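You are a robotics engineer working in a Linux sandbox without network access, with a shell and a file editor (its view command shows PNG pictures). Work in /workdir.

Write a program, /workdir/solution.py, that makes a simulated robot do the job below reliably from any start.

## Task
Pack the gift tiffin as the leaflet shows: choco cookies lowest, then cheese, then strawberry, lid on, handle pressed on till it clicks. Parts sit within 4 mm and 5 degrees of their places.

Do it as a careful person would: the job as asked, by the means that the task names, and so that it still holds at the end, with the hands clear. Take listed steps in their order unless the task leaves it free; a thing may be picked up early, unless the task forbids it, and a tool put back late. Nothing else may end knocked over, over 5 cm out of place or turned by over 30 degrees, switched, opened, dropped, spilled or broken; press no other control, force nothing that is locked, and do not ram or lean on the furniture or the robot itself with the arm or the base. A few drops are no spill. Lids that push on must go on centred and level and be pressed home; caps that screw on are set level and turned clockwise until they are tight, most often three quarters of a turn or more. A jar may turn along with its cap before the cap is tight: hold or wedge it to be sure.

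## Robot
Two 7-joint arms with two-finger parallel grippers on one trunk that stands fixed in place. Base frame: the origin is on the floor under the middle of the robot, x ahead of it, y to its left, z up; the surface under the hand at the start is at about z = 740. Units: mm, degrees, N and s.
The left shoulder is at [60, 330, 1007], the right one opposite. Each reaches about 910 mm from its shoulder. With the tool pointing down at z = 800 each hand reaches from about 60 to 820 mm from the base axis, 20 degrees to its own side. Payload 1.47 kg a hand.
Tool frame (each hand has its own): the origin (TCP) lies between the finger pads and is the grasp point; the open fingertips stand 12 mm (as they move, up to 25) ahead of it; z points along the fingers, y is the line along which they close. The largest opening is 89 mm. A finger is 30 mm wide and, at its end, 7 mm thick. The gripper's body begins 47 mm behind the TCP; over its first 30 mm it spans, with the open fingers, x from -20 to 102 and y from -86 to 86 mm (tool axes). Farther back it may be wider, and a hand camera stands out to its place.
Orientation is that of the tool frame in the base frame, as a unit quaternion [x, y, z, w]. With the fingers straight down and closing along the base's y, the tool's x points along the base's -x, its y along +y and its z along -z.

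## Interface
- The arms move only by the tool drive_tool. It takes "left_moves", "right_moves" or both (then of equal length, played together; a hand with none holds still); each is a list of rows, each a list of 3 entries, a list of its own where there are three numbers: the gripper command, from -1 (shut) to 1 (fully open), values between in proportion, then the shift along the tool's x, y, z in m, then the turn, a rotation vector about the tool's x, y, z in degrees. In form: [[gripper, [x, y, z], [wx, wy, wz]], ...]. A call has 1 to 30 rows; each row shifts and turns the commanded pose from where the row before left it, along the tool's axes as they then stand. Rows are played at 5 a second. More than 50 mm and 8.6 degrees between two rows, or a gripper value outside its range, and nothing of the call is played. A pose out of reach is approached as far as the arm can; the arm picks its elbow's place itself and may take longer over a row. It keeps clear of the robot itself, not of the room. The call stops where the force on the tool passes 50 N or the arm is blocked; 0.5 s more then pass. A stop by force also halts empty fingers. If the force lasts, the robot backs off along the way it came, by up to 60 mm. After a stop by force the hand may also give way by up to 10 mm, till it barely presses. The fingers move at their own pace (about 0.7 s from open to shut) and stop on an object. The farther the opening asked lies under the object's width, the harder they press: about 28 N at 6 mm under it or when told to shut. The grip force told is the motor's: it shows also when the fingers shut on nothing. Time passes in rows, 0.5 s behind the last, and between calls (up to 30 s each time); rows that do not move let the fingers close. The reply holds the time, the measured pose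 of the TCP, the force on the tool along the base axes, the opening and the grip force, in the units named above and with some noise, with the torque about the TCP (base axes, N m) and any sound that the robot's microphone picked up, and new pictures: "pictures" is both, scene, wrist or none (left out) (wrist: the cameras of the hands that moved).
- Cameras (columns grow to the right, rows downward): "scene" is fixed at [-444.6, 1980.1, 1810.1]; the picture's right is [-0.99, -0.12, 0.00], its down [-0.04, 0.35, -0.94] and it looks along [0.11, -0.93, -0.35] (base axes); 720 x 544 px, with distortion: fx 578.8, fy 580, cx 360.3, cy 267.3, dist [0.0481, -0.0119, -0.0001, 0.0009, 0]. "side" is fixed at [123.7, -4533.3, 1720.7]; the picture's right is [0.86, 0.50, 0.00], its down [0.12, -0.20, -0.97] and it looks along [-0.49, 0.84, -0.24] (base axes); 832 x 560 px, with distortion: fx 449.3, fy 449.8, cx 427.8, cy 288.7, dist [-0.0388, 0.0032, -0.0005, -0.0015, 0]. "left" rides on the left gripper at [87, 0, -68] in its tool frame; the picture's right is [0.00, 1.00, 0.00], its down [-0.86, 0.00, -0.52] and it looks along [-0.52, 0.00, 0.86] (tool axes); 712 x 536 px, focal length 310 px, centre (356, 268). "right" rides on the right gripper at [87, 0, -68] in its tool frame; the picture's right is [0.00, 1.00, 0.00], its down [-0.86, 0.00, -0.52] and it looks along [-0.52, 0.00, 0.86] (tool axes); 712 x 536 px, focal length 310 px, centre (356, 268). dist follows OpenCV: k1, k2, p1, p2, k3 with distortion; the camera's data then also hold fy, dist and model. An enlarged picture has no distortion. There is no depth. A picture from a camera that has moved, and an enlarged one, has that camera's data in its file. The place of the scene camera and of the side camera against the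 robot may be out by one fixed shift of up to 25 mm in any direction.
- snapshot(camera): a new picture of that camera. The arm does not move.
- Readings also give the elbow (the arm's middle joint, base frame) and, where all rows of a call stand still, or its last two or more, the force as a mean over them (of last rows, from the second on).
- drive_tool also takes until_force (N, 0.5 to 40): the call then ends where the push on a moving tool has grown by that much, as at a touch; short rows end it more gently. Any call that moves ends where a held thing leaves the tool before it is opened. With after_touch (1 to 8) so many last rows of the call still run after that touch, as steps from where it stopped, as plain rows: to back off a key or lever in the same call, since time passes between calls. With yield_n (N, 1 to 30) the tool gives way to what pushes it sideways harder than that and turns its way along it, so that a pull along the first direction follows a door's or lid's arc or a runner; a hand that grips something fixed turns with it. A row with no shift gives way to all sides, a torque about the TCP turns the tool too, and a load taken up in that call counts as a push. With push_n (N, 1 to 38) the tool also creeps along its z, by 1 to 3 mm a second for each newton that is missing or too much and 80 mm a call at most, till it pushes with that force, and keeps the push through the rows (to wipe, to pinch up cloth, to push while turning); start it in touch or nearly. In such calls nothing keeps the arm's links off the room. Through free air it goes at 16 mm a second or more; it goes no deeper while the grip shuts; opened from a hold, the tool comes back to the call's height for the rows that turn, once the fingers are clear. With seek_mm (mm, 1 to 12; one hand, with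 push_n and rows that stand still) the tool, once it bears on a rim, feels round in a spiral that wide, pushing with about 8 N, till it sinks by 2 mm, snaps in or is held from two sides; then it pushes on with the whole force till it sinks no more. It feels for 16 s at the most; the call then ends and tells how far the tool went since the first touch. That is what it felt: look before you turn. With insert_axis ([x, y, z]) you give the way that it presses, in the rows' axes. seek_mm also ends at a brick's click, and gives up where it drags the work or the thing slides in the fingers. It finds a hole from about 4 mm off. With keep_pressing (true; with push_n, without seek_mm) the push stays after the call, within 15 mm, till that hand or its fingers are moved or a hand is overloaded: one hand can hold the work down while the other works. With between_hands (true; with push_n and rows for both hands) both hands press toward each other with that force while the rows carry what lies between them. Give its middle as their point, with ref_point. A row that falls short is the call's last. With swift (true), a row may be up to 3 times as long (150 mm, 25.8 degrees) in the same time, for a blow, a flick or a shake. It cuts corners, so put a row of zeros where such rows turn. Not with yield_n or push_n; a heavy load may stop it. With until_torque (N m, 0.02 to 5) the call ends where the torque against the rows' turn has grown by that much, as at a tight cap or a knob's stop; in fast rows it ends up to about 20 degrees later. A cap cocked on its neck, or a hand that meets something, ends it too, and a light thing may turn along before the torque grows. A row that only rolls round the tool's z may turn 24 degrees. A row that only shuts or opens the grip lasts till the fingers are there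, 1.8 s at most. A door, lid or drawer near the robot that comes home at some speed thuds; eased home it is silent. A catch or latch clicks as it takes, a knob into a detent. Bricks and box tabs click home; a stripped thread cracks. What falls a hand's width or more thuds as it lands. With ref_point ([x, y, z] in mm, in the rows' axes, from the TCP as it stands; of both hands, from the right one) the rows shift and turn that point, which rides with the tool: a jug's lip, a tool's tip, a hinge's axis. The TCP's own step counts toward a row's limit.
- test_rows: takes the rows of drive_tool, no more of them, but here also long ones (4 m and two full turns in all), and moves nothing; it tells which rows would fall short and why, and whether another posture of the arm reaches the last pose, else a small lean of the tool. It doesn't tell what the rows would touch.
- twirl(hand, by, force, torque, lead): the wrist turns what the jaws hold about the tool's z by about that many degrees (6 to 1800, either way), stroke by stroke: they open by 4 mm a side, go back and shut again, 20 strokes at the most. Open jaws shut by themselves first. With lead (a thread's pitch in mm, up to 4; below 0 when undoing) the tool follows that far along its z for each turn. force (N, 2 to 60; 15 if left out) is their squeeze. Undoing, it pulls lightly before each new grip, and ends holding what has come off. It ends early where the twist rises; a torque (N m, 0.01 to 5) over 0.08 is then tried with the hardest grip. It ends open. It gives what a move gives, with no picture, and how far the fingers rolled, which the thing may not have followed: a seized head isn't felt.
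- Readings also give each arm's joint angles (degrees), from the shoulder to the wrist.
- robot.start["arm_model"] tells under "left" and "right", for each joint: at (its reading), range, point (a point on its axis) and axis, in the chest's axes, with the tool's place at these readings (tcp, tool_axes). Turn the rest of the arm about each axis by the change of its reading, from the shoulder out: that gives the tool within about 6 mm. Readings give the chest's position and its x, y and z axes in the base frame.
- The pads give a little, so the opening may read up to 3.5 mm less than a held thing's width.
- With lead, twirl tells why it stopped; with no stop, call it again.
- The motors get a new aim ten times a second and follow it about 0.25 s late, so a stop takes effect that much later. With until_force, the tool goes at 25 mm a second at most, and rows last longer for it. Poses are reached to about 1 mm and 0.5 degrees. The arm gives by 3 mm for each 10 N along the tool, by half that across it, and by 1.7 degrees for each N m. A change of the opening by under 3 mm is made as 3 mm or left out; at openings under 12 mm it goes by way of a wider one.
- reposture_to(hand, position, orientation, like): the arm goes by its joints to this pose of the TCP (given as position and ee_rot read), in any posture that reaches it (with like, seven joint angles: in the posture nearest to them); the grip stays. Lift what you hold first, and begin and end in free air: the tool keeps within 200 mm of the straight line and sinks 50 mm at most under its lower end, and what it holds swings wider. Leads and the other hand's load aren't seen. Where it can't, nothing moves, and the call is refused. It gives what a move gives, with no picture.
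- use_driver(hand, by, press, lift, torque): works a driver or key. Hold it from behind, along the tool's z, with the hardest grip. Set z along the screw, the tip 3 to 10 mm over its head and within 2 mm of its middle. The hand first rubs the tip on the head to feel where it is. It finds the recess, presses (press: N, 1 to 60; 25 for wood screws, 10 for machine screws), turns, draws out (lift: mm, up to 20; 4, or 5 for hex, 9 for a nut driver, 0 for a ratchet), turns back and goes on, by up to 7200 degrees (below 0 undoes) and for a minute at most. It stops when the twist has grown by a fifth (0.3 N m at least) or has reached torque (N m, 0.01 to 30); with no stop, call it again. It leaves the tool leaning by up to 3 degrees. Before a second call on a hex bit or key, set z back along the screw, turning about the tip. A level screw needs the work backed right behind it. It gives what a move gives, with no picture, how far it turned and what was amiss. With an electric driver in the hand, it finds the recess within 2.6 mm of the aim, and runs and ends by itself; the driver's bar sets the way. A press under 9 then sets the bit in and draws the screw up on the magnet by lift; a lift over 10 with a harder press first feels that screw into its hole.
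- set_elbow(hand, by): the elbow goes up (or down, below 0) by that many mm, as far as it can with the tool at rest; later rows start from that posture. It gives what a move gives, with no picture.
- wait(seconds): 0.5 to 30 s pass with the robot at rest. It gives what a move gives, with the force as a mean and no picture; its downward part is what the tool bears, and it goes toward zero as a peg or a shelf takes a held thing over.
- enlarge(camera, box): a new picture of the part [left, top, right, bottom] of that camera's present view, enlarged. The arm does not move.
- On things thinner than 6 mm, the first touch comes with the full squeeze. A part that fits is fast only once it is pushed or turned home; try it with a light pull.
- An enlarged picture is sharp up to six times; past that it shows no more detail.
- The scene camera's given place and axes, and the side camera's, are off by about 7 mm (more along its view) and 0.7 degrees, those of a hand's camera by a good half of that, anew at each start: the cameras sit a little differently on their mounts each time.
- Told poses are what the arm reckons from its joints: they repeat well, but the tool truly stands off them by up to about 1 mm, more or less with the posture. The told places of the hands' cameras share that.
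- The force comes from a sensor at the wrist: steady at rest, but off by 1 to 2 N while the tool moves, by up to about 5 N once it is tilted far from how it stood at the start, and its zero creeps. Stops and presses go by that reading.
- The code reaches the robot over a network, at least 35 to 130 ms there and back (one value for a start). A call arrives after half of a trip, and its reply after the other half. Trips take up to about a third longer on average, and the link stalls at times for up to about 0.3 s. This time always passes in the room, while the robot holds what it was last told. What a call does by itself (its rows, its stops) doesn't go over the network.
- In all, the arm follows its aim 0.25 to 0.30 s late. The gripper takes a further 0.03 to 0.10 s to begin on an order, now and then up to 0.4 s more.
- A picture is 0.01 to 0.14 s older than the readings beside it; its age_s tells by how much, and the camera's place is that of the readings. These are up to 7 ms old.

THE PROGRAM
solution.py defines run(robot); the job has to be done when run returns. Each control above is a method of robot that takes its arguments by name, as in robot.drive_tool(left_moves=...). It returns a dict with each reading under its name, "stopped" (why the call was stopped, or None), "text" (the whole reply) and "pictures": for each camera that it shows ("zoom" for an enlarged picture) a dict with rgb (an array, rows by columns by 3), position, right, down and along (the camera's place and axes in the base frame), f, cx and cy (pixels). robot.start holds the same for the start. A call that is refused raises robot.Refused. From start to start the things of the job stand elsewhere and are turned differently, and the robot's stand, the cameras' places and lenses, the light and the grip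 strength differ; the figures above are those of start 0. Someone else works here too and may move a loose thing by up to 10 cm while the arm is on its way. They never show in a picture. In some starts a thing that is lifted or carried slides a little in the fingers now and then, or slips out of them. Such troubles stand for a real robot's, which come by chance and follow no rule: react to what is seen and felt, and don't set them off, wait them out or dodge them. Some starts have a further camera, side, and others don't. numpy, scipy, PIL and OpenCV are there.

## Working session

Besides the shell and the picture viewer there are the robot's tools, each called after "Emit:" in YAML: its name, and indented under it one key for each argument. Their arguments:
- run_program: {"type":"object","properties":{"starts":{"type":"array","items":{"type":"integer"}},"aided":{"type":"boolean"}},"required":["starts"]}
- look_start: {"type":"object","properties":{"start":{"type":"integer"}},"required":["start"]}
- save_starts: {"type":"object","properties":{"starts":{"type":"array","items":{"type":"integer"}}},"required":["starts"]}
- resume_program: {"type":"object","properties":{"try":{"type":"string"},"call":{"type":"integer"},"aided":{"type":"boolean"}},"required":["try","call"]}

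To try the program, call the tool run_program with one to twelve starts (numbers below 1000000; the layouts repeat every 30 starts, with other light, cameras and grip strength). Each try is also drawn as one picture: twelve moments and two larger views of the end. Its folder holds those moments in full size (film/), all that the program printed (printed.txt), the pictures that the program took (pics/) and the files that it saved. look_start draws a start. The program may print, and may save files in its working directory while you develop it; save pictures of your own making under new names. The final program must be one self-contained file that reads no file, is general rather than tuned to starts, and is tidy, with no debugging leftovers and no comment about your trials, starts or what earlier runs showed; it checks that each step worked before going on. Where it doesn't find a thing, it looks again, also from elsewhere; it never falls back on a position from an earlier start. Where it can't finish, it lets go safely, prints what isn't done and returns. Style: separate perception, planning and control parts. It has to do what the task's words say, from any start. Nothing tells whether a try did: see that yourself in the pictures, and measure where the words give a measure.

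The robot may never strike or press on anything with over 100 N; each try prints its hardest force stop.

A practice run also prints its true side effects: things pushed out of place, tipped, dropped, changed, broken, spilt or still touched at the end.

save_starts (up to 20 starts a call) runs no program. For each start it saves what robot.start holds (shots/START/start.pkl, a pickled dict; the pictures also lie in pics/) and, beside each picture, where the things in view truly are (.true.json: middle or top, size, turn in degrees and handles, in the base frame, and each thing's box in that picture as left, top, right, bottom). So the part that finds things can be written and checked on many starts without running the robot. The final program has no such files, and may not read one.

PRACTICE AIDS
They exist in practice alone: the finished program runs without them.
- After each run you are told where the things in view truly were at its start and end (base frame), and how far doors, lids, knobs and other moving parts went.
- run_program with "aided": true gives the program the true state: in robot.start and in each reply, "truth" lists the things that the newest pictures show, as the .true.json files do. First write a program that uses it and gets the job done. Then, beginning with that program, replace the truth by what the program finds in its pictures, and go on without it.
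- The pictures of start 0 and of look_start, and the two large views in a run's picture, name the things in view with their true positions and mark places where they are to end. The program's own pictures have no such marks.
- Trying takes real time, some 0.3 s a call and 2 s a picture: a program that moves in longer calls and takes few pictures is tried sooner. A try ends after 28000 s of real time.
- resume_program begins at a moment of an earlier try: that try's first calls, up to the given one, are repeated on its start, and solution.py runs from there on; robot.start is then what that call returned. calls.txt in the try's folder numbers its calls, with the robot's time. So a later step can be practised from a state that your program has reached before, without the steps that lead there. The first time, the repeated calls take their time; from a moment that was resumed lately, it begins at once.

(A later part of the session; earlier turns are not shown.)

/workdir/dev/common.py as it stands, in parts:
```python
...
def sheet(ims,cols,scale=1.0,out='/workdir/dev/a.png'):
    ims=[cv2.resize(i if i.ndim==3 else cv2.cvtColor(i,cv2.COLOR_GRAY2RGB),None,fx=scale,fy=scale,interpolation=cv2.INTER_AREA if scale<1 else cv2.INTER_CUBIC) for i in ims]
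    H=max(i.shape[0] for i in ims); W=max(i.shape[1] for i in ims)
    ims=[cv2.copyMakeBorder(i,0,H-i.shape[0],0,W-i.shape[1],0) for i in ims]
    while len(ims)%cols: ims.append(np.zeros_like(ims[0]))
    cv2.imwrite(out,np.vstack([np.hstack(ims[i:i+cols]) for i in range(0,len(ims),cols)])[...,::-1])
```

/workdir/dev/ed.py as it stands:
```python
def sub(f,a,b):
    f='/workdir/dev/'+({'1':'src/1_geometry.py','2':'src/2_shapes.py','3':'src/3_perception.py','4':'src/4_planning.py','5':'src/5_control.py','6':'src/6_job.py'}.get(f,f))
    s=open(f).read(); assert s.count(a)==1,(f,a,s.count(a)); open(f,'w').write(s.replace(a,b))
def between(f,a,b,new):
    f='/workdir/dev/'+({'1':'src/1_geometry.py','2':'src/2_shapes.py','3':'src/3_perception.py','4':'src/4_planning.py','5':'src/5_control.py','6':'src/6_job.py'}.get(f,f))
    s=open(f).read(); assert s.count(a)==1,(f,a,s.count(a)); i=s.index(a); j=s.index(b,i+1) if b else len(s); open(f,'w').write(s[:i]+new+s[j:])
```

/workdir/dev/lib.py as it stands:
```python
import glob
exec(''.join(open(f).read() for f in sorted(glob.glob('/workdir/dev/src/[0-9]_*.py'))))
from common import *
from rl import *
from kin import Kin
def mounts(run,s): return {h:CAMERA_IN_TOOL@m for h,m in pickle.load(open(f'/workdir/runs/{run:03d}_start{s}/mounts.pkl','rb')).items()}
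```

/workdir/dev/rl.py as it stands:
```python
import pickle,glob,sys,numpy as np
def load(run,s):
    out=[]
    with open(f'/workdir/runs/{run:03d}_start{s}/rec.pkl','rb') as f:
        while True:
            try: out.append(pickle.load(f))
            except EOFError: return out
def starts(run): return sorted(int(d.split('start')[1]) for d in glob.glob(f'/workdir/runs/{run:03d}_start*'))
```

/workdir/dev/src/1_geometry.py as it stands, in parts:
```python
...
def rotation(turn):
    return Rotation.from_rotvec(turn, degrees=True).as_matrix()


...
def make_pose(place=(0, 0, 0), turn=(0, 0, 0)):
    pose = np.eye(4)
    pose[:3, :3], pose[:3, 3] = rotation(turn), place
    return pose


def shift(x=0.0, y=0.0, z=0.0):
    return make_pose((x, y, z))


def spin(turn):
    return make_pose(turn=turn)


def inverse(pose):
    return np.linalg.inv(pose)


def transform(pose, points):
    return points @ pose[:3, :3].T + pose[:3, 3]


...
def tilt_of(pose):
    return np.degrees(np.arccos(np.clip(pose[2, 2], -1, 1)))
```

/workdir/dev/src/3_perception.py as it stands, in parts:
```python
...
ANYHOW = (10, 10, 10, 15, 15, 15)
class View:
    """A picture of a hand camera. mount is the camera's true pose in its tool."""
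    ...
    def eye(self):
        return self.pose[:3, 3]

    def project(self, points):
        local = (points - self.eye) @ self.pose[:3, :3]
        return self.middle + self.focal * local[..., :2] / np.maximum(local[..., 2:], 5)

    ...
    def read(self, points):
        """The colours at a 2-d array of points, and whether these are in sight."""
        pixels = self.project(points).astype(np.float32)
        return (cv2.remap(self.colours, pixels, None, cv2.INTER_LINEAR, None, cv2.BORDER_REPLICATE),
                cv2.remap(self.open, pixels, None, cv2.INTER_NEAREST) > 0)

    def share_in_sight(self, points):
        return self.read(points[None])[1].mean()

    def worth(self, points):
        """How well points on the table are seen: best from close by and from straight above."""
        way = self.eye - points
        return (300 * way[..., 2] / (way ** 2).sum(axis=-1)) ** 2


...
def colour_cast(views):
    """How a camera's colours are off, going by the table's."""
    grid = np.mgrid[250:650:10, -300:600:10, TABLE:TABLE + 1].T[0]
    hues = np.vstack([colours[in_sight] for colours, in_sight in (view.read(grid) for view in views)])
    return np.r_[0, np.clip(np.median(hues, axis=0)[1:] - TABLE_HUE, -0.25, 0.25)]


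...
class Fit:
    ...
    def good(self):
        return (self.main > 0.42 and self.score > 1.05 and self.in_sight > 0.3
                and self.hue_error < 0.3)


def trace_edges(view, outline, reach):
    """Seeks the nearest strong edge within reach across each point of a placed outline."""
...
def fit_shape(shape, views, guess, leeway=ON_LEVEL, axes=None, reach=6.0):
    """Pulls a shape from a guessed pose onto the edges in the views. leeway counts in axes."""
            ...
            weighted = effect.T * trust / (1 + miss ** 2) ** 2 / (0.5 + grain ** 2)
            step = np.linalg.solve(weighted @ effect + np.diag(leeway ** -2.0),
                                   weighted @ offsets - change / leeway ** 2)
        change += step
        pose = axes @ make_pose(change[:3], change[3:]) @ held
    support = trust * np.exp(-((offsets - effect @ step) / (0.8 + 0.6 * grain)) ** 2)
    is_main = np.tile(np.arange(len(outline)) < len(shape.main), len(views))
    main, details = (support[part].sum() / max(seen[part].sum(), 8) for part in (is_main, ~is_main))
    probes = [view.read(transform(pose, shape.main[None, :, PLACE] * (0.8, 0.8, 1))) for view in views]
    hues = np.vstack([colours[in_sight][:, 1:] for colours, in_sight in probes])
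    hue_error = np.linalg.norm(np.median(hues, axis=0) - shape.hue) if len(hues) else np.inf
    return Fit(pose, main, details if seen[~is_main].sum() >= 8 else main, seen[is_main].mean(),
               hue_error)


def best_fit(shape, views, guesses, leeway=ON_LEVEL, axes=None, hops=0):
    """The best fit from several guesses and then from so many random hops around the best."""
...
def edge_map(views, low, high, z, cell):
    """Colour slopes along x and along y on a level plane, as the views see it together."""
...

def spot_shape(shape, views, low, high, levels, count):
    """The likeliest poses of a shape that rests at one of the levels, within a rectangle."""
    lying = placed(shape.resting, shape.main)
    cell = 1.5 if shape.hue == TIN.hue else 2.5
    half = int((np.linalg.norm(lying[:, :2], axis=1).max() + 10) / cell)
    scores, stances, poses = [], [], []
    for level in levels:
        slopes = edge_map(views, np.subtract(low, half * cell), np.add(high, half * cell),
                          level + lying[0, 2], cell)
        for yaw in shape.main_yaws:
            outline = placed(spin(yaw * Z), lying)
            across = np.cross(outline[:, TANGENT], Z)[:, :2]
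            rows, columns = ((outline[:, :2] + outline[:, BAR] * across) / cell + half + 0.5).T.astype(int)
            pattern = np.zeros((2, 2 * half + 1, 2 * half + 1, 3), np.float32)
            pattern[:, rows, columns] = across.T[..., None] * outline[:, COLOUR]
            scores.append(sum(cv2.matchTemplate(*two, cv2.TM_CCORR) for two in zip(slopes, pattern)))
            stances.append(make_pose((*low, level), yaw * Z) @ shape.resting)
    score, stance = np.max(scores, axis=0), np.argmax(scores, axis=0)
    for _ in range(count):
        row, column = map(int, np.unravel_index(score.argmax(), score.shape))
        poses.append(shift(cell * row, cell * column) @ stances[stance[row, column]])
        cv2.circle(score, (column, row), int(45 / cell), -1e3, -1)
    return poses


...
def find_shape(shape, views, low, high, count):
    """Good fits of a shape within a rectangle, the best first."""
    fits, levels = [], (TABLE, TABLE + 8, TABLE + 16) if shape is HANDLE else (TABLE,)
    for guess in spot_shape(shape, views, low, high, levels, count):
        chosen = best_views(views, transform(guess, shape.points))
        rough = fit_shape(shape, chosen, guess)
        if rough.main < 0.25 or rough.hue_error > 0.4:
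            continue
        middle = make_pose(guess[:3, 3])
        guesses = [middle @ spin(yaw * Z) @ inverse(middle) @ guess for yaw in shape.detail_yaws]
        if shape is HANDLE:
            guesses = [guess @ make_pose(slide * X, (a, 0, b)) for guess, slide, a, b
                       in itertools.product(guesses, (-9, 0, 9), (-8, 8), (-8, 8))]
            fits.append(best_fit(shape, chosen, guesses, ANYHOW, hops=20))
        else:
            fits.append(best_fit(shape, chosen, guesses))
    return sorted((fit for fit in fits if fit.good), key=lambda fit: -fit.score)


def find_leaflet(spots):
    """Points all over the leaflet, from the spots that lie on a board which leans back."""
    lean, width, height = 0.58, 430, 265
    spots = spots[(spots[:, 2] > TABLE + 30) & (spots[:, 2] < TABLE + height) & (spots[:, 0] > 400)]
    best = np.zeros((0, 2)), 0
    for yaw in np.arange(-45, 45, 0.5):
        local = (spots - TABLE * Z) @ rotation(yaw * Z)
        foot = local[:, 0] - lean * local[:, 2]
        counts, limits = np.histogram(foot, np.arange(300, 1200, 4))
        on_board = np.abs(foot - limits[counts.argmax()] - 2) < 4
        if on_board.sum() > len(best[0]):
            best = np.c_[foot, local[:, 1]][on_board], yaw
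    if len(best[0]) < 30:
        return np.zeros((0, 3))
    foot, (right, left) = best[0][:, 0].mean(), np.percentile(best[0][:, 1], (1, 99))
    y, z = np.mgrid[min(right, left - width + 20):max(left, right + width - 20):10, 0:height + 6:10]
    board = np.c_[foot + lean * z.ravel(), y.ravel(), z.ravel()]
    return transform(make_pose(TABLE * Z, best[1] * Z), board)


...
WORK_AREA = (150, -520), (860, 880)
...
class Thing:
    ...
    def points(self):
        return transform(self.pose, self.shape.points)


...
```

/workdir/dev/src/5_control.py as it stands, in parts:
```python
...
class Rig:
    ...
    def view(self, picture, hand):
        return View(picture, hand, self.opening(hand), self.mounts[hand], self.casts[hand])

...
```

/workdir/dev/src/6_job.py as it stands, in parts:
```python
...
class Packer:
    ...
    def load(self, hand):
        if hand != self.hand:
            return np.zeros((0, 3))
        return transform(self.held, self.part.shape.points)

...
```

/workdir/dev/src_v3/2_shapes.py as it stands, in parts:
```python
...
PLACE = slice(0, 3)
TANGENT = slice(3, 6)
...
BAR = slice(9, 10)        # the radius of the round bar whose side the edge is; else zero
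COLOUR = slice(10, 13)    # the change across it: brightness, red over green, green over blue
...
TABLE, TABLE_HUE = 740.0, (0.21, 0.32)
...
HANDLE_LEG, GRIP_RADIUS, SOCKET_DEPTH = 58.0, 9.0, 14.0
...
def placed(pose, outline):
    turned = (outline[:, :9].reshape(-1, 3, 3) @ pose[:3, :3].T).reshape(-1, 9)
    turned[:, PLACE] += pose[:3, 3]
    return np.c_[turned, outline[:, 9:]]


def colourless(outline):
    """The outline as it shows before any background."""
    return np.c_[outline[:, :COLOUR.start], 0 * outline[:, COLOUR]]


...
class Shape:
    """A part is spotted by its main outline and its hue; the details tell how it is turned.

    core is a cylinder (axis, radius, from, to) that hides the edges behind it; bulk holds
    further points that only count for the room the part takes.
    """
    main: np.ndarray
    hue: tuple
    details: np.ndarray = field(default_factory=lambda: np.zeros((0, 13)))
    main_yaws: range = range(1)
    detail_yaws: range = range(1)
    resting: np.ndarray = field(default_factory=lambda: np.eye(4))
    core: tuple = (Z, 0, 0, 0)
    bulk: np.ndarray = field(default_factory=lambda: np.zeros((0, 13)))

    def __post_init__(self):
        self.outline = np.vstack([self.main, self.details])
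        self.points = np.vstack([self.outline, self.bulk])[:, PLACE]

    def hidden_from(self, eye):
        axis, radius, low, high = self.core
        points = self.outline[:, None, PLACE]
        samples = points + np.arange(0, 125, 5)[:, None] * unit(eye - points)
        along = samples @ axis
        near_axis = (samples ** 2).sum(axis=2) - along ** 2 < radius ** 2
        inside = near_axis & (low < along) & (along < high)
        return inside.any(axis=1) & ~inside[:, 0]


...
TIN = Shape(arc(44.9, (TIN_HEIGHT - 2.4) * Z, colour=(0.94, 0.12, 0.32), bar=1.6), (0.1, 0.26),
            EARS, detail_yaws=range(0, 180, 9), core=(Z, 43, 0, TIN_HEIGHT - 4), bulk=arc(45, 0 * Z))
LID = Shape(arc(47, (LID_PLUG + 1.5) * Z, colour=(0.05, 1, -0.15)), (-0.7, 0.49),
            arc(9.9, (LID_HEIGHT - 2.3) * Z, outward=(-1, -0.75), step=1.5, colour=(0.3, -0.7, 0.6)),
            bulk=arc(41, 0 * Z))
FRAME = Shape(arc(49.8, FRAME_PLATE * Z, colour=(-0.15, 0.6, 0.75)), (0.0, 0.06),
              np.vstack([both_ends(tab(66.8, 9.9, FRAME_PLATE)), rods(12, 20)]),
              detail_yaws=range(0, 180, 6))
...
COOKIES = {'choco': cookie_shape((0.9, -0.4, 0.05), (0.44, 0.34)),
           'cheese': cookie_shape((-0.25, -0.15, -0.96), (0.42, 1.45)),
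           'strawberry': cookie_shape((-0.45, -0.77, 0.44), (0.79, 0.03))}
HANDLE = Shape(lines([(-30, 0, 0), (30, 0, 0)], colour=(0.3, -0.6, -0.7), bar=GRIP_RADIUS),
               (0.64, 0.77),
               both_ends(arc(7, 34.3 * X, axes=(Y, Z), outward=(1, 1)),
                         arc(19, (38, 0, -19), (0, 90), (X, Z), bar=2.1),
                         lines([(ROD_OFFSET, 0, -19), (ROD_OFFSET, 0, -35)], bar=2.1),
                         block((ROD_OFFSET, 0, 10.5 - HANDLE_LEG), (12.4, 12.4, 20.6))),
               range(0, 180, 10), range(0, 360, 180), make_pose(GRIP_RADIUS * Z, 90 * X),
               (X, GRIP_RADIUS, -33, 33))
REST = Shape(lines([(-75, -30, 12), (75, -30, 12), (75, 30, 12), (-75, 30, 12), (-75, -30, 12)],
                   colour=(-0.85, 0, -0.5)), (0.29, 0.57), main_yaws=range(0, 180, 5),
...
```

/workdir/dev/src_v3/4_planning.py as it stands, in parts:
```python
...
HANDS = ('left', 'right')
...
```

Emit:
run_program:
  starts: [0,1,2,3,4,5,6,7]
  aided: true

```text
start 0: the program ran to its end; ended at 166 s after 65 calls; force stops 0; side effects: tiffin tin3 was dropped, not set down; tiffin lid was dropped, not set down; tiffin tin1 was dropped, not set down; picture: runs/018_start0/film.png
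truly, at the start (base frame, mm): tiffin carrier frame middle [353.0, 150.0, 820.0], turned -178.0 degrees; enamel tin middle [490.0, 246.0, 762.0], turned 93.0 degrees; choco cookie stack middle [374.0, -258.0, 754.0], turned -168.0 degrees; enamel tin middle [558.0, 488.0, 762.0], turned 46.0 degrees; cheese cookie stack middle [367.0, -171.0, 754.0], turned 161.0 degrees; enamel tin middle [337.0, 336.0, 762.0], turned 41.0 degrees; strawberry cookie stack middle [561.0, -25.0, 754.0], turned -60.0 degrees; enamel lid middle [500.0, 93.0, 756.0], turned -177.0 degrees; carrying handle middle [508.0, -225.0, 756.0], turned -173.0 degrees; handle rest middle [541.0, -181.0, 752.0], turned -106.0 degrees; tiffin leaflet middle [759.0, 240.0, 873.0], turned -90.0 degrees
truly, at the end (base frame, mm): tiffin carrier frame middle [353.0, 150.0, 820.0], turned -178.0 degrees; enamel tin middle [400.0, -59.0, 762.0], turned 55.0 degrees; choco cookie stack middle [362.0, -298.0, 754.0], turned -171.0 degrees; enamel tin middle [557.0, 482.0, 762.0], turned 44.0 degrees; cheese cookie stack middle [360.0, -175.0, 754.0], turned 163.0 degrees; enamel tin middle [417.0, -231.0, 762.0], turned -35.0 degrees; strawberry cookie stack middle [561.0, -25.0, 754.0], turned -60.0 degrees; enamel lid middle [684.0, 682.0, 758.0], turned 163.0 degrees; carrying handle middle [504.0, -190.0, 756.0], turned -96.0 degrees; handle rest middle [542.0, -179.0, 752.0], turned -106.0 degrees
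cpu 24

start 1: the program ran to its end; ended at 80 s after 32 calls; force stops 0; side effects: none; picture: runs/018_start1/film.png
truly, at the start (base frame, mm): tiffin carrier frame middle [436.0, 354.0, 820.0], turned 24.0 degrees; enamel tin middle [288.0, 139.0, 762.0], turned 45.0 degrees; choco cookie stack middle [545.0, 97.0, 754.0], turned 30.0 degrees; enamel tin middle [430.0, 544.0, 762.0], turned -64.0 degrees; cheese cookie stack middle [390.0, -72.0, 754.0], turned 65.0 degrees; enamel tin middle [247.0, 486.0, 762.0], turned -146.0 degrees; strawberry cookie stack middle [580.0, -80.0, 754.0], turned -25.0 degrees; enamel lid middle [441.0, 82.0, 756.0], turned 87.0 degrees; carrying handle middle [255.0, -120.0, 748.0], turned 40.0 degrees; handle rest middle [470.0, -100.0, 752.0], turned -90.0 degrees; tiffin leaflet middle [731.0, 280.0, 873.0], turned -86.0 degrees
truly, at the end (base frame, mm): tiffin carrier frame middle [436.0, 354.0, 820.0], turned 24.0 degrees; enamel tin middle [288.0, 139.0, 762.0], turned 45.0 degrees; choco cookie stack middle [545.0, 97.0, 754.0], turned 30.0 degrees; enamel tin middle [537.0, 202.0, 786.0], turned -49.0 degrees; cheese cookie stack middle [390.0, -72.0, 754.0], turned 65.0 degrees; enamel tin middle [247.0, 486.0, 762.0], turned -146.0 degrees; strawberry cookie stack middle [580.0, -80.0, 754.0], turned -25.0 degrees; enamel lid middle [434.0, 74.0, 757.0], turned 97.0 degrees; carrying handle middle [255.0, -120.0, 748.0], turned 40.0 degrees; tiffin leaflet middle [731.0, 280.0, 873.0], turned -86.0 degrees; handle rest middle [470.0, -100.0, 752.0], turned -90.0 degrees
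TypeError: 'NoneType' object is not subscriptable
cpu 22

start 2: the program ran to its end; ended at 151 s after 64 calls; force stops 0; side effects: none; picture: runs/018_start2/film.png
truly, at the start (base frame, mm): tiffin carrier frame middle [330.0, 136.0, 820.0], turned 144.0 degrees; enamel tin middle [288.0, 320.0, 762.0], turned -57.0 degrees; choco cookie stack middle [331.0, -155.0, 754.0], turned 14.0 degrees; enamel tin middle [545.0, 323.0, 762.0], turned 85.0 degrees; cheese cookie stack middle [269.0, -250.0, 754.0], turned -39.0 degrees; enamel tin middle [554.0, 469.0, 762.0], turned 9.0 degrees; strawberry cookie stack middle [254.0, -51.0, 754.0], turned -65.0 degrees; enamel lid middle [362.0, -49.0, 756.0], turned 76.0 degrees; carrying handle middle [472.0, -314.0, 756.0], turned 10.0 degrees; handle rest middle [484.0, -220.0, 752.0], turned -76.0 degrees; tiffin leaflet middle [657.0, 11.0, 873.0], turned -91.0 degrees
truly, at the end (base frame, mm): tiffin carrier frame middle [334.0, 138.0, 821.0], turned 150.0 degrees; enamel tin middle [288.0, 320.0, 762.0], turned -57.0 degrees; choco cookie stack middle [339.0, -142.0, 754.0], turned 24.0 degrees; enamel tin middle [404.0, -271.0, 771.0], turned 54.0 degrees; cheese cookie stack middle [269.0, -250.0, 754.0], turned -39.0 degrees; enamel tin middle [344.0, 126.0, 795.0], turned 101.0 degrees; strawberry cookie stack middle [255.0, -51.0, 754.0], turned -64.0 degrees; enamel lid middle [320.0, -12.0, 757.0], turned 116.0 degrees; carrying handle middle [473.0, -317.0, 754.0], turned 14.0 degrees; tiffin leaflet middle [657.0, 11.0, 873.0], turned -91.0 degrees
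cpu 21

start 3: the program ran to its end; ended at 156 s after 65 calls; force stops 0; side effects: tiffin tin3 was dropped, not set down; tiffin tin2 was dropped, not set down; tiffin lid was dropped, not set down; picture: runs/018_start3/film.png
truly, at the start (base frame, mm): tiffin carrier frame middle [463.0, 148.0, 820.0], turned -90.0 degrees; enamel tin middle [301.0, 222.0, 762.0], turned 104.0 degrees; choco cookie stack middle [290.0, 17.0, 754.0], turned -56.0 degrees; enamel tin middle [327.0, 412.0, 762.0], turned -4.0 degrees; cheese cookie stack middle [362.0, -146.0, 754.0], turned -114.0 degrees; enamel tin middle [512.0, 503.0, 762.0], turned 46.0 degrees; strawberry cookie stack middle [236.0, -117.0, 754.0], turned -38.0 degrees; enamel lid middle [503.0, -29.0, 756.0], turned 40.0 degrees; carrying handle middle [575.0, -215.0, 748.0], turned -112.0 degrees; tiffin leaflet middle [726.0, 121.0, 873.0], turned -82.0 degrees; handle rest middle [470.0, -200.0, 752.0], turned -90.0 degrees
truly, at the end (base frame, mm): tiffin carrier frame middle [463.0, 147.0, 821.0], turned -90.0 degrees; enamel tin middle [301.0, 222.0, 762.0], turned 104.0 degrees; choco cookie stack middle [289.0, 13.0, 754.0], turned -57.0 degrees; enamel tin middle [298.0, -277.0, 762.0], turned -9.0 degrees; cheese cookie stack middle [362.0, -146.0, 754.0], turned -114.0 degrees; enamel tin middle [238.0, 30.0, 778.0], turned 43.0 degrees; strawberry cookie stack middle [236.0, -117.0, 754.0], turned -38.0 degrees; enamel lid middle [442.0, 149.0, 762.0], turned 48.0 degrees; carrying handle middle [575.0, -215.0, 748.0], turned -112.0 degrees; tiffin leaflet middle [726.0, 121.0, 873.0], turned -82.0 degrees
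cpu 21

start 4: the program ran to its end; ended at 136 s after 62 calls; force stops 0; side effects: none; picture: runs/018_start4/film.png
truly, at the start (base frame, mm): tiffin carrier frame middle [593.0, 434.0, 820.0], turned -108.0 degrees; enamel tin middle [464.0, 196.0, 762.0], turned -79.0 degrees; choco cookie stack middle [451.0, -34.0, 754.0], turned 1.0 degrees; enamel tin middle [377.0, 434.0, 762.0], turned 135.0 degrees; cheese cookie stack middle [370.0, -200.0, 754.0], turned 171.0 degrees; enamel tin middle [457.0, 597.0, 762.0], turned 171.0 degrees; strawberry cookie stack middle [356.0, -48.0, 754.0], turned 162.0 degrees; enamel lid middle [561.0, 16.0, 756.0], turned 39.0 degrees; carrying handle middle [659.0, -226.0, 759.0], turned -163.0 degrees; handle rest middle [632.0, -243.0, 752.0], turned -60.0 degrees
truly, at the end (base frame, mm): tiffin carrier frame middle [595.0, 437.0, 821.0], turned -105.0 degrees; enamel tin middle [352.0, 662.0, 762.0], turned -30.0 degrees; choco cookie stack middle [451.0, -34.0, 754.0], turned 1.0 degrees; enamel tin middle [616.0, 573.0, 762.0], turned 63.0 degrees; cheese cookie stack middle [370.0, -200.0, 754.0], turned 171.0 degrees; enamel tin middle [476.0, 592.0, 762.0], turned 171.0 degrees; strawberry cookie stack middle [355.0, -48.0, 754.0], turned 161.0 degrees; enamel lid middle [421.0, -76.0, 773.0], turned 32.0 degrees; carrying handle middle [659.0, -226.0, 759.0], turned -163.0 degrees
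cpu 20

start 5: the program ran to its end; ended at 142 s after 62 calls; force stops 0; side effects: tiffin tin2 was dropped, not set down; tiffin lid was dropped, not set down; tiffin tin1 was dropped, not set down; picture: runs/018_start5/film.png
truly, at the start (base frame, mm): tiffin carrier frame middle [454.0, 219.0, 820.0], turned -28.0 degrees; enamel tin middle [279.0, 409.0, 762.0], turned -173.0 degrees; choco cookie stack middle [304.0, 218.0, 754.0], turned 8.0 degrees; enamel tin middle [577.0, 415.0, 762.0], turned -179.0 degrees; cheese cookie stack middle [337.0, -236.0, 754.0], turned 108.0 degrees; enamel tin middle [316.0, 572.0, 762.0], turned 64.0 degrees; strawberry cookie stack middle [256.0, 62.0, 754.0], turned 65.0 degrees; enamel lid middle [439.0, 72.0, 756.0], turned -10.0 degrees; carrying handle middle [446.0, -128.0, 759.0], turned 2.0 degrees; handle rest middle [478.0, -170.0, 752.0], turned -89.0 degrees; tiffin leaflet middle [697.0, 107.0, 873.0], turned -98.0 degrees
truly, at the end (base frame, mm): tiffin carrier frame middle [454.0, 219.0, 821.0], turned -28.0 degrees; enamel tin middle [408.0, 156.0, 766.0], turned 169.0 degrees; choco cookie stack middle [296.0, 227.0, 754.0], turned 15.0 degrees; enamel tin middle [309.0, 75.0, 776.0], turned 130.0 degrees; cheese cookie stack middle [337.0, -236.0, 754.0], turned 108.0 degrees; enamel tin middle [316.0, 572.0, 762.0], turned 64.0 degrees; strawberry cookie stack middle [245.0, 82.0, 754.0], turned 40.0 degrees; enamel lid middle [359.0, 222.0, 772.0], turned -115.0 degrees; carrying handle middle [446.0, -128.0, 759.0], turned 2.0 degrees; tiffin leaflet middle [697.0, 107.0, 873.0], turned -98.0 degrees
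cpu 23

start 6: the program ran to its end; ended at 75 s after 32 calls; force stops 0; side effects: none; picture: runs/018_start6/film.png
truly, at the start (base frame, mm): tiffin carrier frame middle [488.0, 104.0, 820.0], turned -93.0 degrees; enamel tin middle [339.0, 246.0, 762.0], turned -99.0 degrees; choco cookie stack middle [372.0, 107.0, 754.0], turned -172.0 degrees; enamel tin middle [607.0, 408.0, 762.0], turned -125.0 degrees; cheese cookie stack middle [345.0, -130.0, 754.0], turned -132.0 degrees; enamel tin middle [434.0, 549.0, 762.0], turned 129.0 degrees; strawberry cookie stack middle [517.0, 260.0, 754.0], turned -87.0 degrees; enamel lid middle [349.0, -9.0, 756.0], turned 8.0 degrees; carrying handle middle [464.0, -108.0, 748.0], turned 1.0 degrees; handle rest middle [570.0, -200.0, 752.0], turned -90.0 degrees; tiffin leaflet middle [835.0, 166.0, 873.0], turned -97.0 degrees
truly, at the end (base frame, mm): tiffin carrier frame middle [488.0, 104.0, 821.0], turned -93.0 degrees; enamel tin middle [339.0, 246.0, 762.0], turned -99.0 degrees; choco cookie stack middle [371.0, 108.0, 754.0], turned -172.0 degrees; enamel tin middle [317.0, 131.0, 777.0], turned -121.0 degrees; cheese cookie stack middle [345.0, -130.0, 754.0], turned -132.0 degrees; enamel tin middle [434.0, 549.0, 762.0], turned 129.0 degrees; strawberry cookie stack middle [517.0, 260.0, 754.0], turned -87.0 degrees; enamel lid middle [349.0, -9.0, 756.0], turned 8.0 degrees; carrying handle middle [464.0, -108.0, 748.0], turned 1.0 degrees
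TypeError: 'NoneType' object is not subscriptable
cpu 21

start 7: the program ran to its end; ended at 95 s after 39 calls; force stops 0; side effects: none; picture: runs/018_start7/film.png
truly, at the start (base frame, mm): tiffin carrier frame middle [448.0, 10.0, 820.0], turned 91.0 degrees; enamel tin middle [352.0, 271.0, 762.0], turned 130.0 degrees; choco cookie stack middle [317.0, -85.0, 754.0], turned -118.0 degrees; enamel tin middle [539.0, 170.0, 762.0], turned -159.0 degrees; cheese cookie stack middle [403.0, -246.0, 754.0], turned -131.0 degrees; enamel tin middle [413.0, 500.0, 762.0], turned -118.0 degrees; strawberry cookie stack middle [564.0, 33.0, 754.0], turned -24.0 degrees; enamel lid middle [298.0, 96.0, 756.0], turned -134.0 degrees; carrying handle middle [537.0, -319.0, 760.0], turned -83.0 degrees; handle rest middle [532.0, -229.0, 752.0], turned -123.0 degrees; tiffin leaflet middle [766.0, 113.0, 873.0], turned -96.0 degrees
truly, at the end (base frame, mm): tiffin carrier frame middle [448.0, 10.0, 821.0], turned 91.0 degrees; enamel tin middle [316.0, -41.0, 762.0], turned 121.0 degrees; choco cookie stack middle [288.0, -164.0, 754.0], turned -131.0 degrees; enamel tin middle [539.0, 170.0, 762.0], turned -159.0 degrees; cheese cookie stack middle [403.0, -246.0, 754.0], turned -131.0 degrees; enamel tin middle [413.0, 500.0, 762.0], turned -118.0 degrees; strawberry cookie stack middle [564.0, 33.0, 754.0], turned -24.0 degrees; enamel lid middle [298.0, 96.0, 756.0], turned -134.0 degrees; carrying handle middle [537.0, -319.0, 760.0], turned -83.0 degrees
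TypeError: 'NoneType' object is not subscriptable
cpu 21
```

```bash
cd /workdir/dev; grep -h -B4 "^TypeError" /workdir/runs/018_start1/log.txt | head -12; cat > dr.py <<'EOF'
from lib import *
import re
def cases(runs=(18,)):
  out=[]
  for run in runs:
    for s in starts(run):
        L=open(f'/workdir/runs/{run:03d}_start{s}/log.txt').read(); R=load(run,s); M=mounts(run,s)
        shots=[(r['pictures'][k['camera']],k['camera']) for n,k,r in R if n=='snapshot'][:10]
        C={h:colour_cast([View(p,hh,88.8,M[h]) for p,hh in shots if hh==h]) for h in HANDS}
        seen=[tuple(t['centre']) for t in R[0][2]['truth']]
        for m in re.finditer(r'DROP (\w+) (\d+) (\d+) (-?\d+) (-?\d+) on ([a-z ]+)',L):
            vs=[]; T=[]
            for n in map(int,m.group(2,3)):
                h=R[n][1]['camera']; w=[r for _,_,r in R[:n] if 'left_position' in r][-1][h+'_grip_width']
                vs.append(View(R[n][2]['pictures'][h],h,w,M[h],C[h])); T+=R[n][2]['truth']
            xy=np.array([int(m.group(4)),int(m.group(5))])
            ts=[t for t in T if {'tin':'enamel tin','lid':'lid','handle':'carrying'}[m.group(1)] in t['name'] and np.linalg.norm(np.array(seen)-t['centre'],axis=1).min()>3]
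            t=min(ts,key=lambda t:np.linalg.norm(t['centre'][:2]-xy)) if ts else None
            out.append((s,m.group(1),m.group(6),xy,vs,t))
  return out
if __name__=='__main__':
    ims=[]
    for s,name,on,xy,vs,t in cases():
        print(s,name,'on',on,t and (t['centre'],t['tilt'],round(np.linalg.norm(t['centre'][:2]-xy))))
        if t:
            v=max(vs,key=lambda v:v.share_in_sight(t['centre']+TIN.points)*v.worth(np.array(t['centre']))); u=v.project(np.array(t['centre']))
            ims.append(cv2.getRectSubPix(v.rgb,(190,190),tuple(map(float,u))))
    sheet(ims,6,1.2,'/tmp/t.png')
EOF
python dr.py
```

```text
                          ~~~~~~~~~^^^^^^^^^^^^^^^^^^^^^^^^^^^^^^^^^^^^^^^^^^^^
  File "solution.py", line 771, in at_height
    return shift(z=z - pose[2, 3]) @ pose
                       ~~~~^^^^^^
TypeError: 'NoneType' object is not subscriptable
0 tin on handle rest  ([391.0, -119.0, 776.0], 22, 104)
0 lid on tin  ([684.0, 682.0, 758.0], 148, 166)
0 tin on cheese cookies  ([417.0, -231.0, 762.0], 0, 40)
1 tin on choco cookies  ([537.0, 202.0, 786.0], 90, 69)
2 tin on choco cookies  ([404.0, -271.0, 771.0], 14, 105)
2 lid on strawberry cookies  ([320.0, -12.0, 757.0], 0, 64)
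2 tin on carrier  ([344.0, 126.0, 795.0], 66, 23)
3 tin on cheese cookies  ([298.0, -277.0, 762.0], 0, 102)
3 lid on carrier  ([442.0, 149.0, 762.0], 0, 27)
3 tin on choco cookies  ([238.0, 30.0, 778.0], 26, 29)
4 tin on carrier  ([616.0, 573.0, 762.0], 0, 100)
4 lid on choco cookies  ([421.0, -76.0, 773.0], 26, 28)
4 tin on tin  ([476.0, 592.0, 762.0], 0, 40)
5 tin on strawberry cookies  ([304.0, 90.0, 777.0], 25, 25)
5 lid on choco cookies  ([357.0, 206.0, 772.0], 27, 45)
5 tin on carrier  ([408.0, 156.0, 766.0], 5, 52)
6 tin on carrier  ([317.0, 131.0, 777.0], 24, 123)
7 tin on carrier  ([316.0, -41.0, 762.0], 0, 77)
```

View /tmp/t.png

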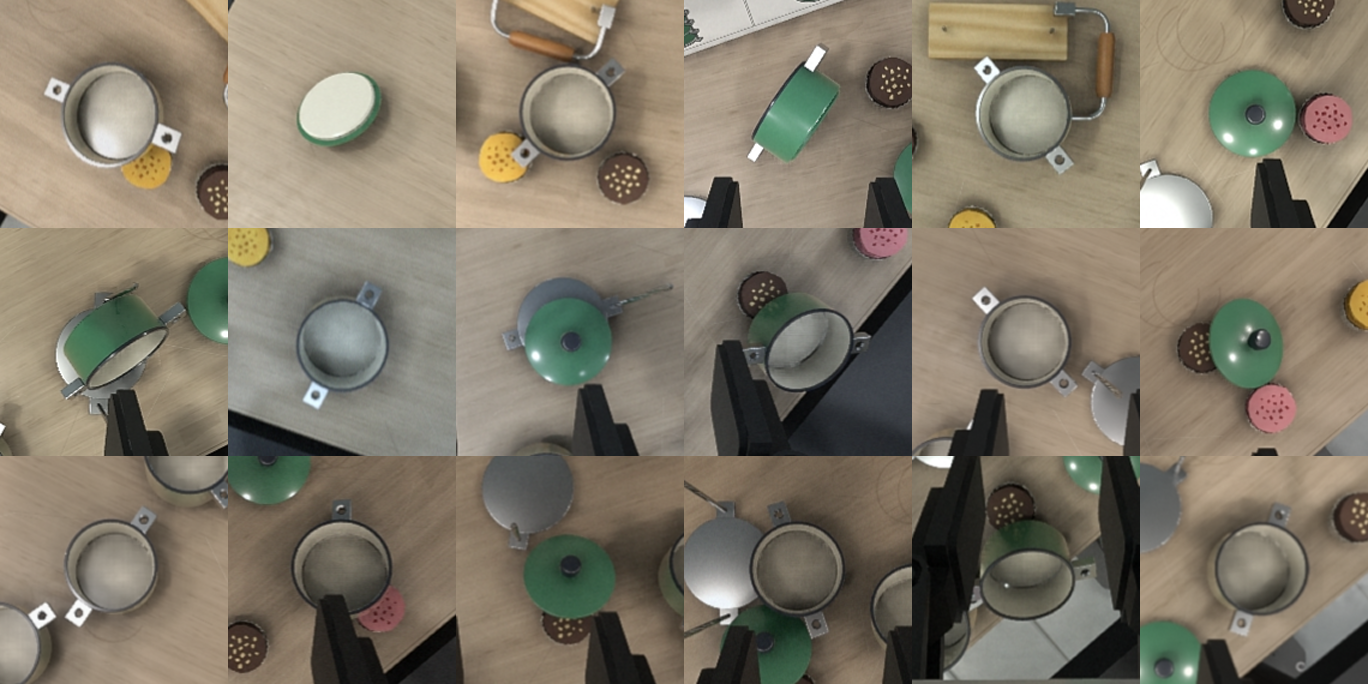

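```bash
cd /workdir/dev; cat > e.py <<'EOF'
from ed import *
sub('2','''    resting: np.ndarray = field(default_factory=lambda: np.eye(4))
''','')
sub('2','''               range(0, 180, 10), range(0, 360, 180), make_pose(GRIP_RADIUS * Z, 90 * X),
               (X, GRIP_RADIUS, -33, 33))
''','''               range(0, 180, 10), range(0, 360, 180), (X, GRIP_RADIUS, -33, 33), hue_spread=0.6)
LYING, STANDING = make_pose(GRIP_RADIUS * Z, 90 * X), shift(z=HANDLE_LEG)    # the handle on a table
''')
sub('2','''    bulk: np.ndarray = field(default_factory=lambda: np.zeros((0, 13)))
''','''    bulk: np.ndarray = field(default_factory=lambda: np.zeros((0, 13)))
    hue_spread: float = 0.3
''')
sub('3','''        return (self.main > 0.42 and self.score > 1.05 and self.in_sight > 0.3
                and self.hue_error < 0.3)''','''        return (min(self.main, self.details) > 0.42 and self.score > 1.05 and self.in_sight > 0.3
                and self.hue_error < 1)''')
sub('3','''               hue_error)
''','''               hue_error / shape.hue_spread)
''')
between('3','def spot_shape','def find_leaflet','''def spot_shape(shape, views, low, high, stances, count):
    """The likeliest poses of a shape within a rectangle of the table, in any of the stances."""
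    cell = 1.5 if shape.hue == TIN.hue else 2.5
    half = int((np.linalg.norm(shape.main[:, :2], axis=1).max() + 10) / cell)
    scores, kinds, poses = [], [], []
    for stance in stances:
        slopes = edge_map(views, np.subtract(low, half * cell), np.add(high, half * cell),
                          TABLE + placed(stance, shape.main)[0, 2], cell)
        for yaw in shape.main_yaws:
            outline = placed(spin(yaw * Z) @ stance, shape.main)
            across = np.cross(outline[:, TANGENT], Z)[:, :2]
            rows, columns = np.rint((outline[:, :2] + outline[:, BAR] * across) / cell).T.astype(int)
            pattern = np.zeros((2, 2 * half + 1, 2 * half + 1, 3), np.float32)
            pattern[:, half + rows, half + columns] = across.T[..., None] * outline[:, COLOUR]
            scores.append(sum(cv2.matchTemplate(*two, cv2.TM_CCORR) for two in zip(slopes, pattern)))
            kinds.append(make_pose((*low, TABLE), yaw * Z) @ stance)
    score, kind = np.max(scores, axis=0), np.argmax(scores, axis=0)
    for _ in range(count):
        row, column = map(int, np.unravel_index(score.argmax(), score.shape))
        poses.append(shift(cell * row, cell * column) @ kinds[kind[row, column]])
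        cv2.circle(score, (column, row), int(45 / cell), -1e3, -1)
    return poses


def best_views(views, points, count=3):
    merits = [view.share_in_sight(points) ** 3 * view.worth(points.mean(axis=0)) for view in views]
    return [views[k] for k in np.argsort(merits)[::-1][:count] if merits[k] >= 0.15 * max(merits)]


def fit_level(shape, views, guess):
    rough = fit_shape(shape, views, guess)
    if rough.main < 0.25 or rough.hue_error > 1.3:
        return rough
    return best_fit(shape, views, [guess @ make_pose(slide * X, yaw * Z) for yaw in shape.detail_yaws
                                   for slide in ((-9, 0, 9) if shape is HANDLE else (0,))])


def fit_lying(shape, views, guess):
    guesses = [guess @ make_pose(slide * X, (side + a, 0, b)) for side, slide, a, b
               in itertools.product((0, 180), (-9, 0, 9), (-8, 8), (-8, 8))]
    return best_fit(shape, views, guesses, ANYHOW, hops=20)


def fit_leaning(shape, views, guess):
    """First the rim, leaning any way, then the turn of the details about its axis."""
    middle = shift(z=shape.main[0, 2])
    rim = Shape(colourless(placed(inverse(middle), shape.main)), shape.hue)
    guesses = [guess @ middle @ make_pose((x, y, 0), rotation(yaw * Z) @ (20 * X)) for x, y, yaw
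               in itertools.product((-7, 0, 7), (-7, 0, 7), range(0, 360, 60))]
    pose = best_fit(rim, views, guesses, ANYHOW, hops=30).pose @ inverse(middle)
    return best_fit(shape, views, [pose @ spin(yaw * Z) for yaw in shape.detail_yaws], ANYHOW, hops=20)


def find_shape(shape, views, low, high, count, dropped=False):
    """Good fits of a shape within a rectangle, the best first. A dropped one may lean on others."""
    searches = {fit_level: [STANDING if shape is HANDLE else np.eye(4)]}
    if shape is HANDLE:
        searches[fit_lying] = [shift(z=level) @ LYING for level in (0, 8, 16)]
    elif dropped and shape in (TIN, LID):
        searches[fit_leaning] = [shift(z=level) for level in (5, 15, 30, 45)]
    fits = [(fitter(shape, best_views(views, transform(guess, shape.points)), guess), fitter)
            for fitter, stances in searches.items()
            for guess in spot_shape(shape, views, low, high, stances, count)]
    fits.sort(key=lambda pair: 0.1 * (pair[1] is fit_leaning) - pair[0].score)
    return [fit for fit, _ in fits if fit.good]


''')
sub('3','guess @ make_pose(slide * X, (side + a, 0, b)) for side, slide, a, b','guess @ spin(side * X) @ make_pose(slide * X, (a, 0, b)) for side, slide, a, b')
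EOF
python e.py; cat > t1.py <<'EOF'
from dr import *
import time
for s,name,on,xy,vs,t in cases():
    S,h=(TIN,22.5) if name=='tin' else (LID,16.5); t0=time.time()
    F=find_shape(S,vs,xy-170,xy+170,3,True)
    print(s,name,t['tilt'],'%.1fs'%(time.time()-t0),*['| %.2f %.2f h%.1f e%s t%.0f'%(f.main,f.details,f.hue_error,(transform(f.pose,h*Z)-t['centre']).round(0),tilt_of(f.pose)) for f in F[:3]])
R=load(17,55); M=mounts(17,55)
for ns in [(282,284),(293,295),(304,306),(315,317),(286,),(289,),(300,)]:
    vs=[View(R[n][2]['pictures']['right'],'right',[r for _,_,r in R[:n] if 'left_position' in r][-1]['right_grip_width'],M['right']) for n in ns]
    t=[t for t in R[ns[0]][2]['truth'] if 'carrying' in t['name']][0]; t0=time.time()
    F=find_shape(HANDLE,vs,*(WORK_AREA if len(ns)>1 else ((400,-190),(670,80))),2,True)
    print(ns,'%.1fs'%(time.time()-t0),*['| %.2f %.2f h%.1f e%s t%.0f'%(f.main,f.details,f.hue_error,(transform(f.pose,-24.5*Z)-t['centre']).round(0),tilt_of(f.pose)) for f in F[:3]])
EOF
python t1.py | tr -s ' '
```

```text
0 tin 22 3.3s | 0.79 0.74 h0.0 e[0. 0. 1.] t22
0 lid 148 1.7s
0 tin 0 4.0s | 0.88 0.70 h0.0 e[1. 0. 1.] t0 | 0.82 0.75 h0.0 e[-17. 172. 1.] t0 | 0.92 0.73 h0.0 e[0. 0. 2.] t1
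1 tin 90 4.2s
2 tin 14 3.7s | 0.79 0.79 h0.0 e[-0. -0. 1.] t15 | 0.60 0.72 h0.0 e[-2. 3. -8.] t0
2 lid 0 1.9s | 0.91 0.96 h0.1 e[ 0. -0. -1.] t0 | 0.93 0.98 h0.1 e[ 0. 0. -2.] t1 | 0.93 0.98 h0.1 e[ 0. 0. -2.] t1
2 tin 66 3.3s
3 tin 0 3.2s | 0.95 0.75 h0.1 e[ 1. -0. 0.] t0 | 0.95 0.75 h0.1 e[ 1. -0. 0.] t0
3 lid 0 2.0s | 0.91 0.98 h0.3 e[ 0. 0. -3.] t1 | 0.84 0.94 h0.4 e[-0. 0. -5.] t0
3 tin 26 2.7s | 0.87 0.74 h0.1 e[-1. -0. -1.] t25
4 tin 0 3.6s | 0.96 0.76 h0.1 e[-159. 25. -1.] t1 | 0.82 0.79 h0.1 e[ 1. -0. 0.] t0 | 0.84 0.78 h0.1 e[ 1. -0. -0.] t2
4 lid 26 2.0s | 0.90 0.97 h0.3 e[ 1. 0. -1.] t26
4 tin 0 3.9s | 0.93 0.79 h0.1 e[-123. 69. 0.] t0 | 0.87 0.83 h0.1 e[0. 0. 1.] t0 | 0.93 0.79 h0.1 e[-123. 70. 0.] t1
5 tin 25 2.9s | 0.96 0.80 h0.1 e[1. 1. 0.] t24 | 0.54 0.64 h0.1 e[ 5. 1. -15.] t0 | 0.45 0.66 h0.9 e[137. 123. -10.] t14
5 lid 27 2.0s | 0.92 0.99 h0.4 e[-1. 1. 0.] t26
5 tin 5 4.4s | 0.98 0.83 h0.1 e[-98. -81. 11.] t22 | 0.92 0.80 h0.0 e[0. 0. 1.] t6 | 0.72 0.67 h0.0 e[ 0. -2. -3.] t0
6 tin 24 3.2s | 0.98 0.67 h0.2 e[ 23. 114. -15.] t0 | 0.99 0.67 h0.2 e[ 24. 114. -13.] t2 | 0.96 0.65 h0.1 e[ 0. -1. 0.] t24
7 tin 0 3.4s | 0.93 0.83 h0.1 e[-0. -1. 1.] t0 | 0.93 0.84 h0.1 e[-0. -0. 1.] t1 | 0.91 0.73 h0.1 e[223. 211. 1.] t0
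(282, 284) 3.9s | 0.77 0.69 h0.6 e[-1. 0. 0.] t0
(293, 295) 3.9s | 0.59 0.55 h0.5 e[-1. 0. 0.] t0
(304, 306) 3.8s | 0.82 0.78 h0.5 e[-1. 2. 1.] t0
(315, 317) 3.8s | 0.76 0.71 h0.5 e[-1. 1. 1.] t0
(286,) 0.9s | 0.72 0.78 h0.4 e[-2. 1. 0.] t0
(289,) 0.9s | 0.61 0.47 h0.9 e[137. -62. -19.] t84
(300,) 1.0s | 0.74 0.43 h0.8 e[146. -35. -17.] t93 | 0.59 0.52 h0.7 e[140. -52. -21.] t85
```

```bash
cd /workdir/dev; cat > e.py <<'EOF'
from ed import *
sub('3','''    probes = [view.read(transform(pose, shape.main[None, :, PLACE] * (0.8, 0.8, 1))) for view in views]
    hues = np.vstack([colours[in_sight][:, 1:] for colours, in_sight in probes])
''','''    inside = (0.72 * points[is_main] + 0.28 * points[is_main].mean(axis=0)).reshape(len(views), 1, -1, 3)
    hues = np.vstack([colours[in_sight][:, 1:] for colours, in_sight in map(View.read, views, inside)])
''')
sub('3','hue_error / shape.hue_spread','hue_error')
sub('3','self.hue_error < 1)','self.hue_error < 0.3)')
sub('3','rough.hue_error > 1.3','rough.hue_error > 0.4')
sub('2','    hue_spread: float = 0.3\n','')
sub('2',', hue_spread=0.6','')
EOF
python e.py; cat > bhue.py <<'EOF'
from lib import *
import re,collections
H=collections.defaultdict(list)
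def hue(S,v,pose):
    p=trace_edges(v,placed(pose,S.main),1.2)[0]; c,i=v.read((0.72*p+0.28*p.mean(0))[None]); return np.median(c[i],0)[1:]
for run in (15,17):
  for s in starts(run):
    L=open(f'/workdir/runs/{run:03d}_start{s}/log.txt').read(); R=load(run,s); M=mounts(run,s)
    shots=[(r['pictures'][k['camera']],k['camera']) for n,k,r in R if n=='snapshot'][:10]
    C={h:colour_cast([View(p,hh,88.8,M[h]) for p,hh in shots if hh==h]) for h in HANDS}
    for m in re.finditer(r'\+ (\d+) (?:best find|fit follow) ([a-z ]+) 0',L):
        n=int(m.group(1)); name=m.group(2)
        if s in (55,60) and n>80: continue
        if name=='carrying' and 'find' in m.group(0): n=max(k for k in range(n+1) if R[k][0]=='enlarge' and R[k][1]['camera']=='left')
        h=R[n][1]['camera']; last=[r for _,_,r in R[:n] if 'left_position' in r][-1]
        v=View(list(R[n][2]['pictures'].values())[0],h,last[h+'_grip_width'],M[h],C[h])
        ts=[t for t in R[n][2]['truth'] if name in t['name']]
        if not ts: continue
        t=min(ts,key=lambda t:np.linalg.norm(t['centre']-v.tool[:3,3]))
        if name=='carrying':
            if t['centre'][2]>900: f=best_fit(HANDLE,[v],[make_pose(np.add(t['centre'],24.5*Z),t['yaw']*Z)],(5,5,1,1,1,5),hops=4); name+='top'
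            else:
                F=find_shape(HANDLE,[v],np.array(t['centre'][:2])-60,np.array(t['centre'][:2])+60,1)
                if not F: print('no handle',run,s,n); continue
                f=F[0]
                if tilt_of(f.pose)<45: print('standing',run,s,n)
            S=HANDLE
        else:
            S,z={'frame':(FRAME,80.5),'enamel tin':(TIN,22.5),'lid':(LID,16.5)}.get(name) or (COOKIES[name],14)
            if S is FRAME and n>22: continue
            f=fit_shape(S,[v],make_pose(t['centre']-z*Z,t['yaw']*Z))
        H[name].append(np.r_[hue(S,v,f.pose),f.hue_error,f.score])
for k,A in H.items():
    A=np.array(A); print(k,len(A),np.median(A,0)[:2],A.std(0)[:2],'err',np.percentile(A[:,2],(50,95,100)),'score',A[:,3].min())
EOF
python bhue.py
```

```text
no handle 17 45 214
frame 23 [0.01 0.05] [0.01 0.01] err [0.01 0.02 0.04] score 1.6540682078295166
enamel tin 223 [0.09 0.26] [0.01 0.02] err [0.02 0.05 0.1 ] score 1.3190285326452145
choco 69 [0.43 0.29] [0.01 0.02] err [0.05 0.07 0.09] score 1.432268505678533
cheese 66 [0.44 1.45] [0.01 0.02] err [0.03 0.05 0.06] score 1.6191582869953782
strawberry 68 [ 0.81 -0.  ] [0.02 0.01] err [0.04 0.06 0.06] score 1.607260501298001
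lid 68 [-0.7   0.47] [0.06 0.03] err [0.05 0.13 0.17] score 1.7856742518690463
carrying 49 [0.67 0.83] [0.02 0.04] err [0.06 0.14 0.15] score 1.3737476949151373
carryingtop 26 [0.65 0.78] [0.03 0.06] err [0.04 0.13 0.19] score 1.6739743331189427
```

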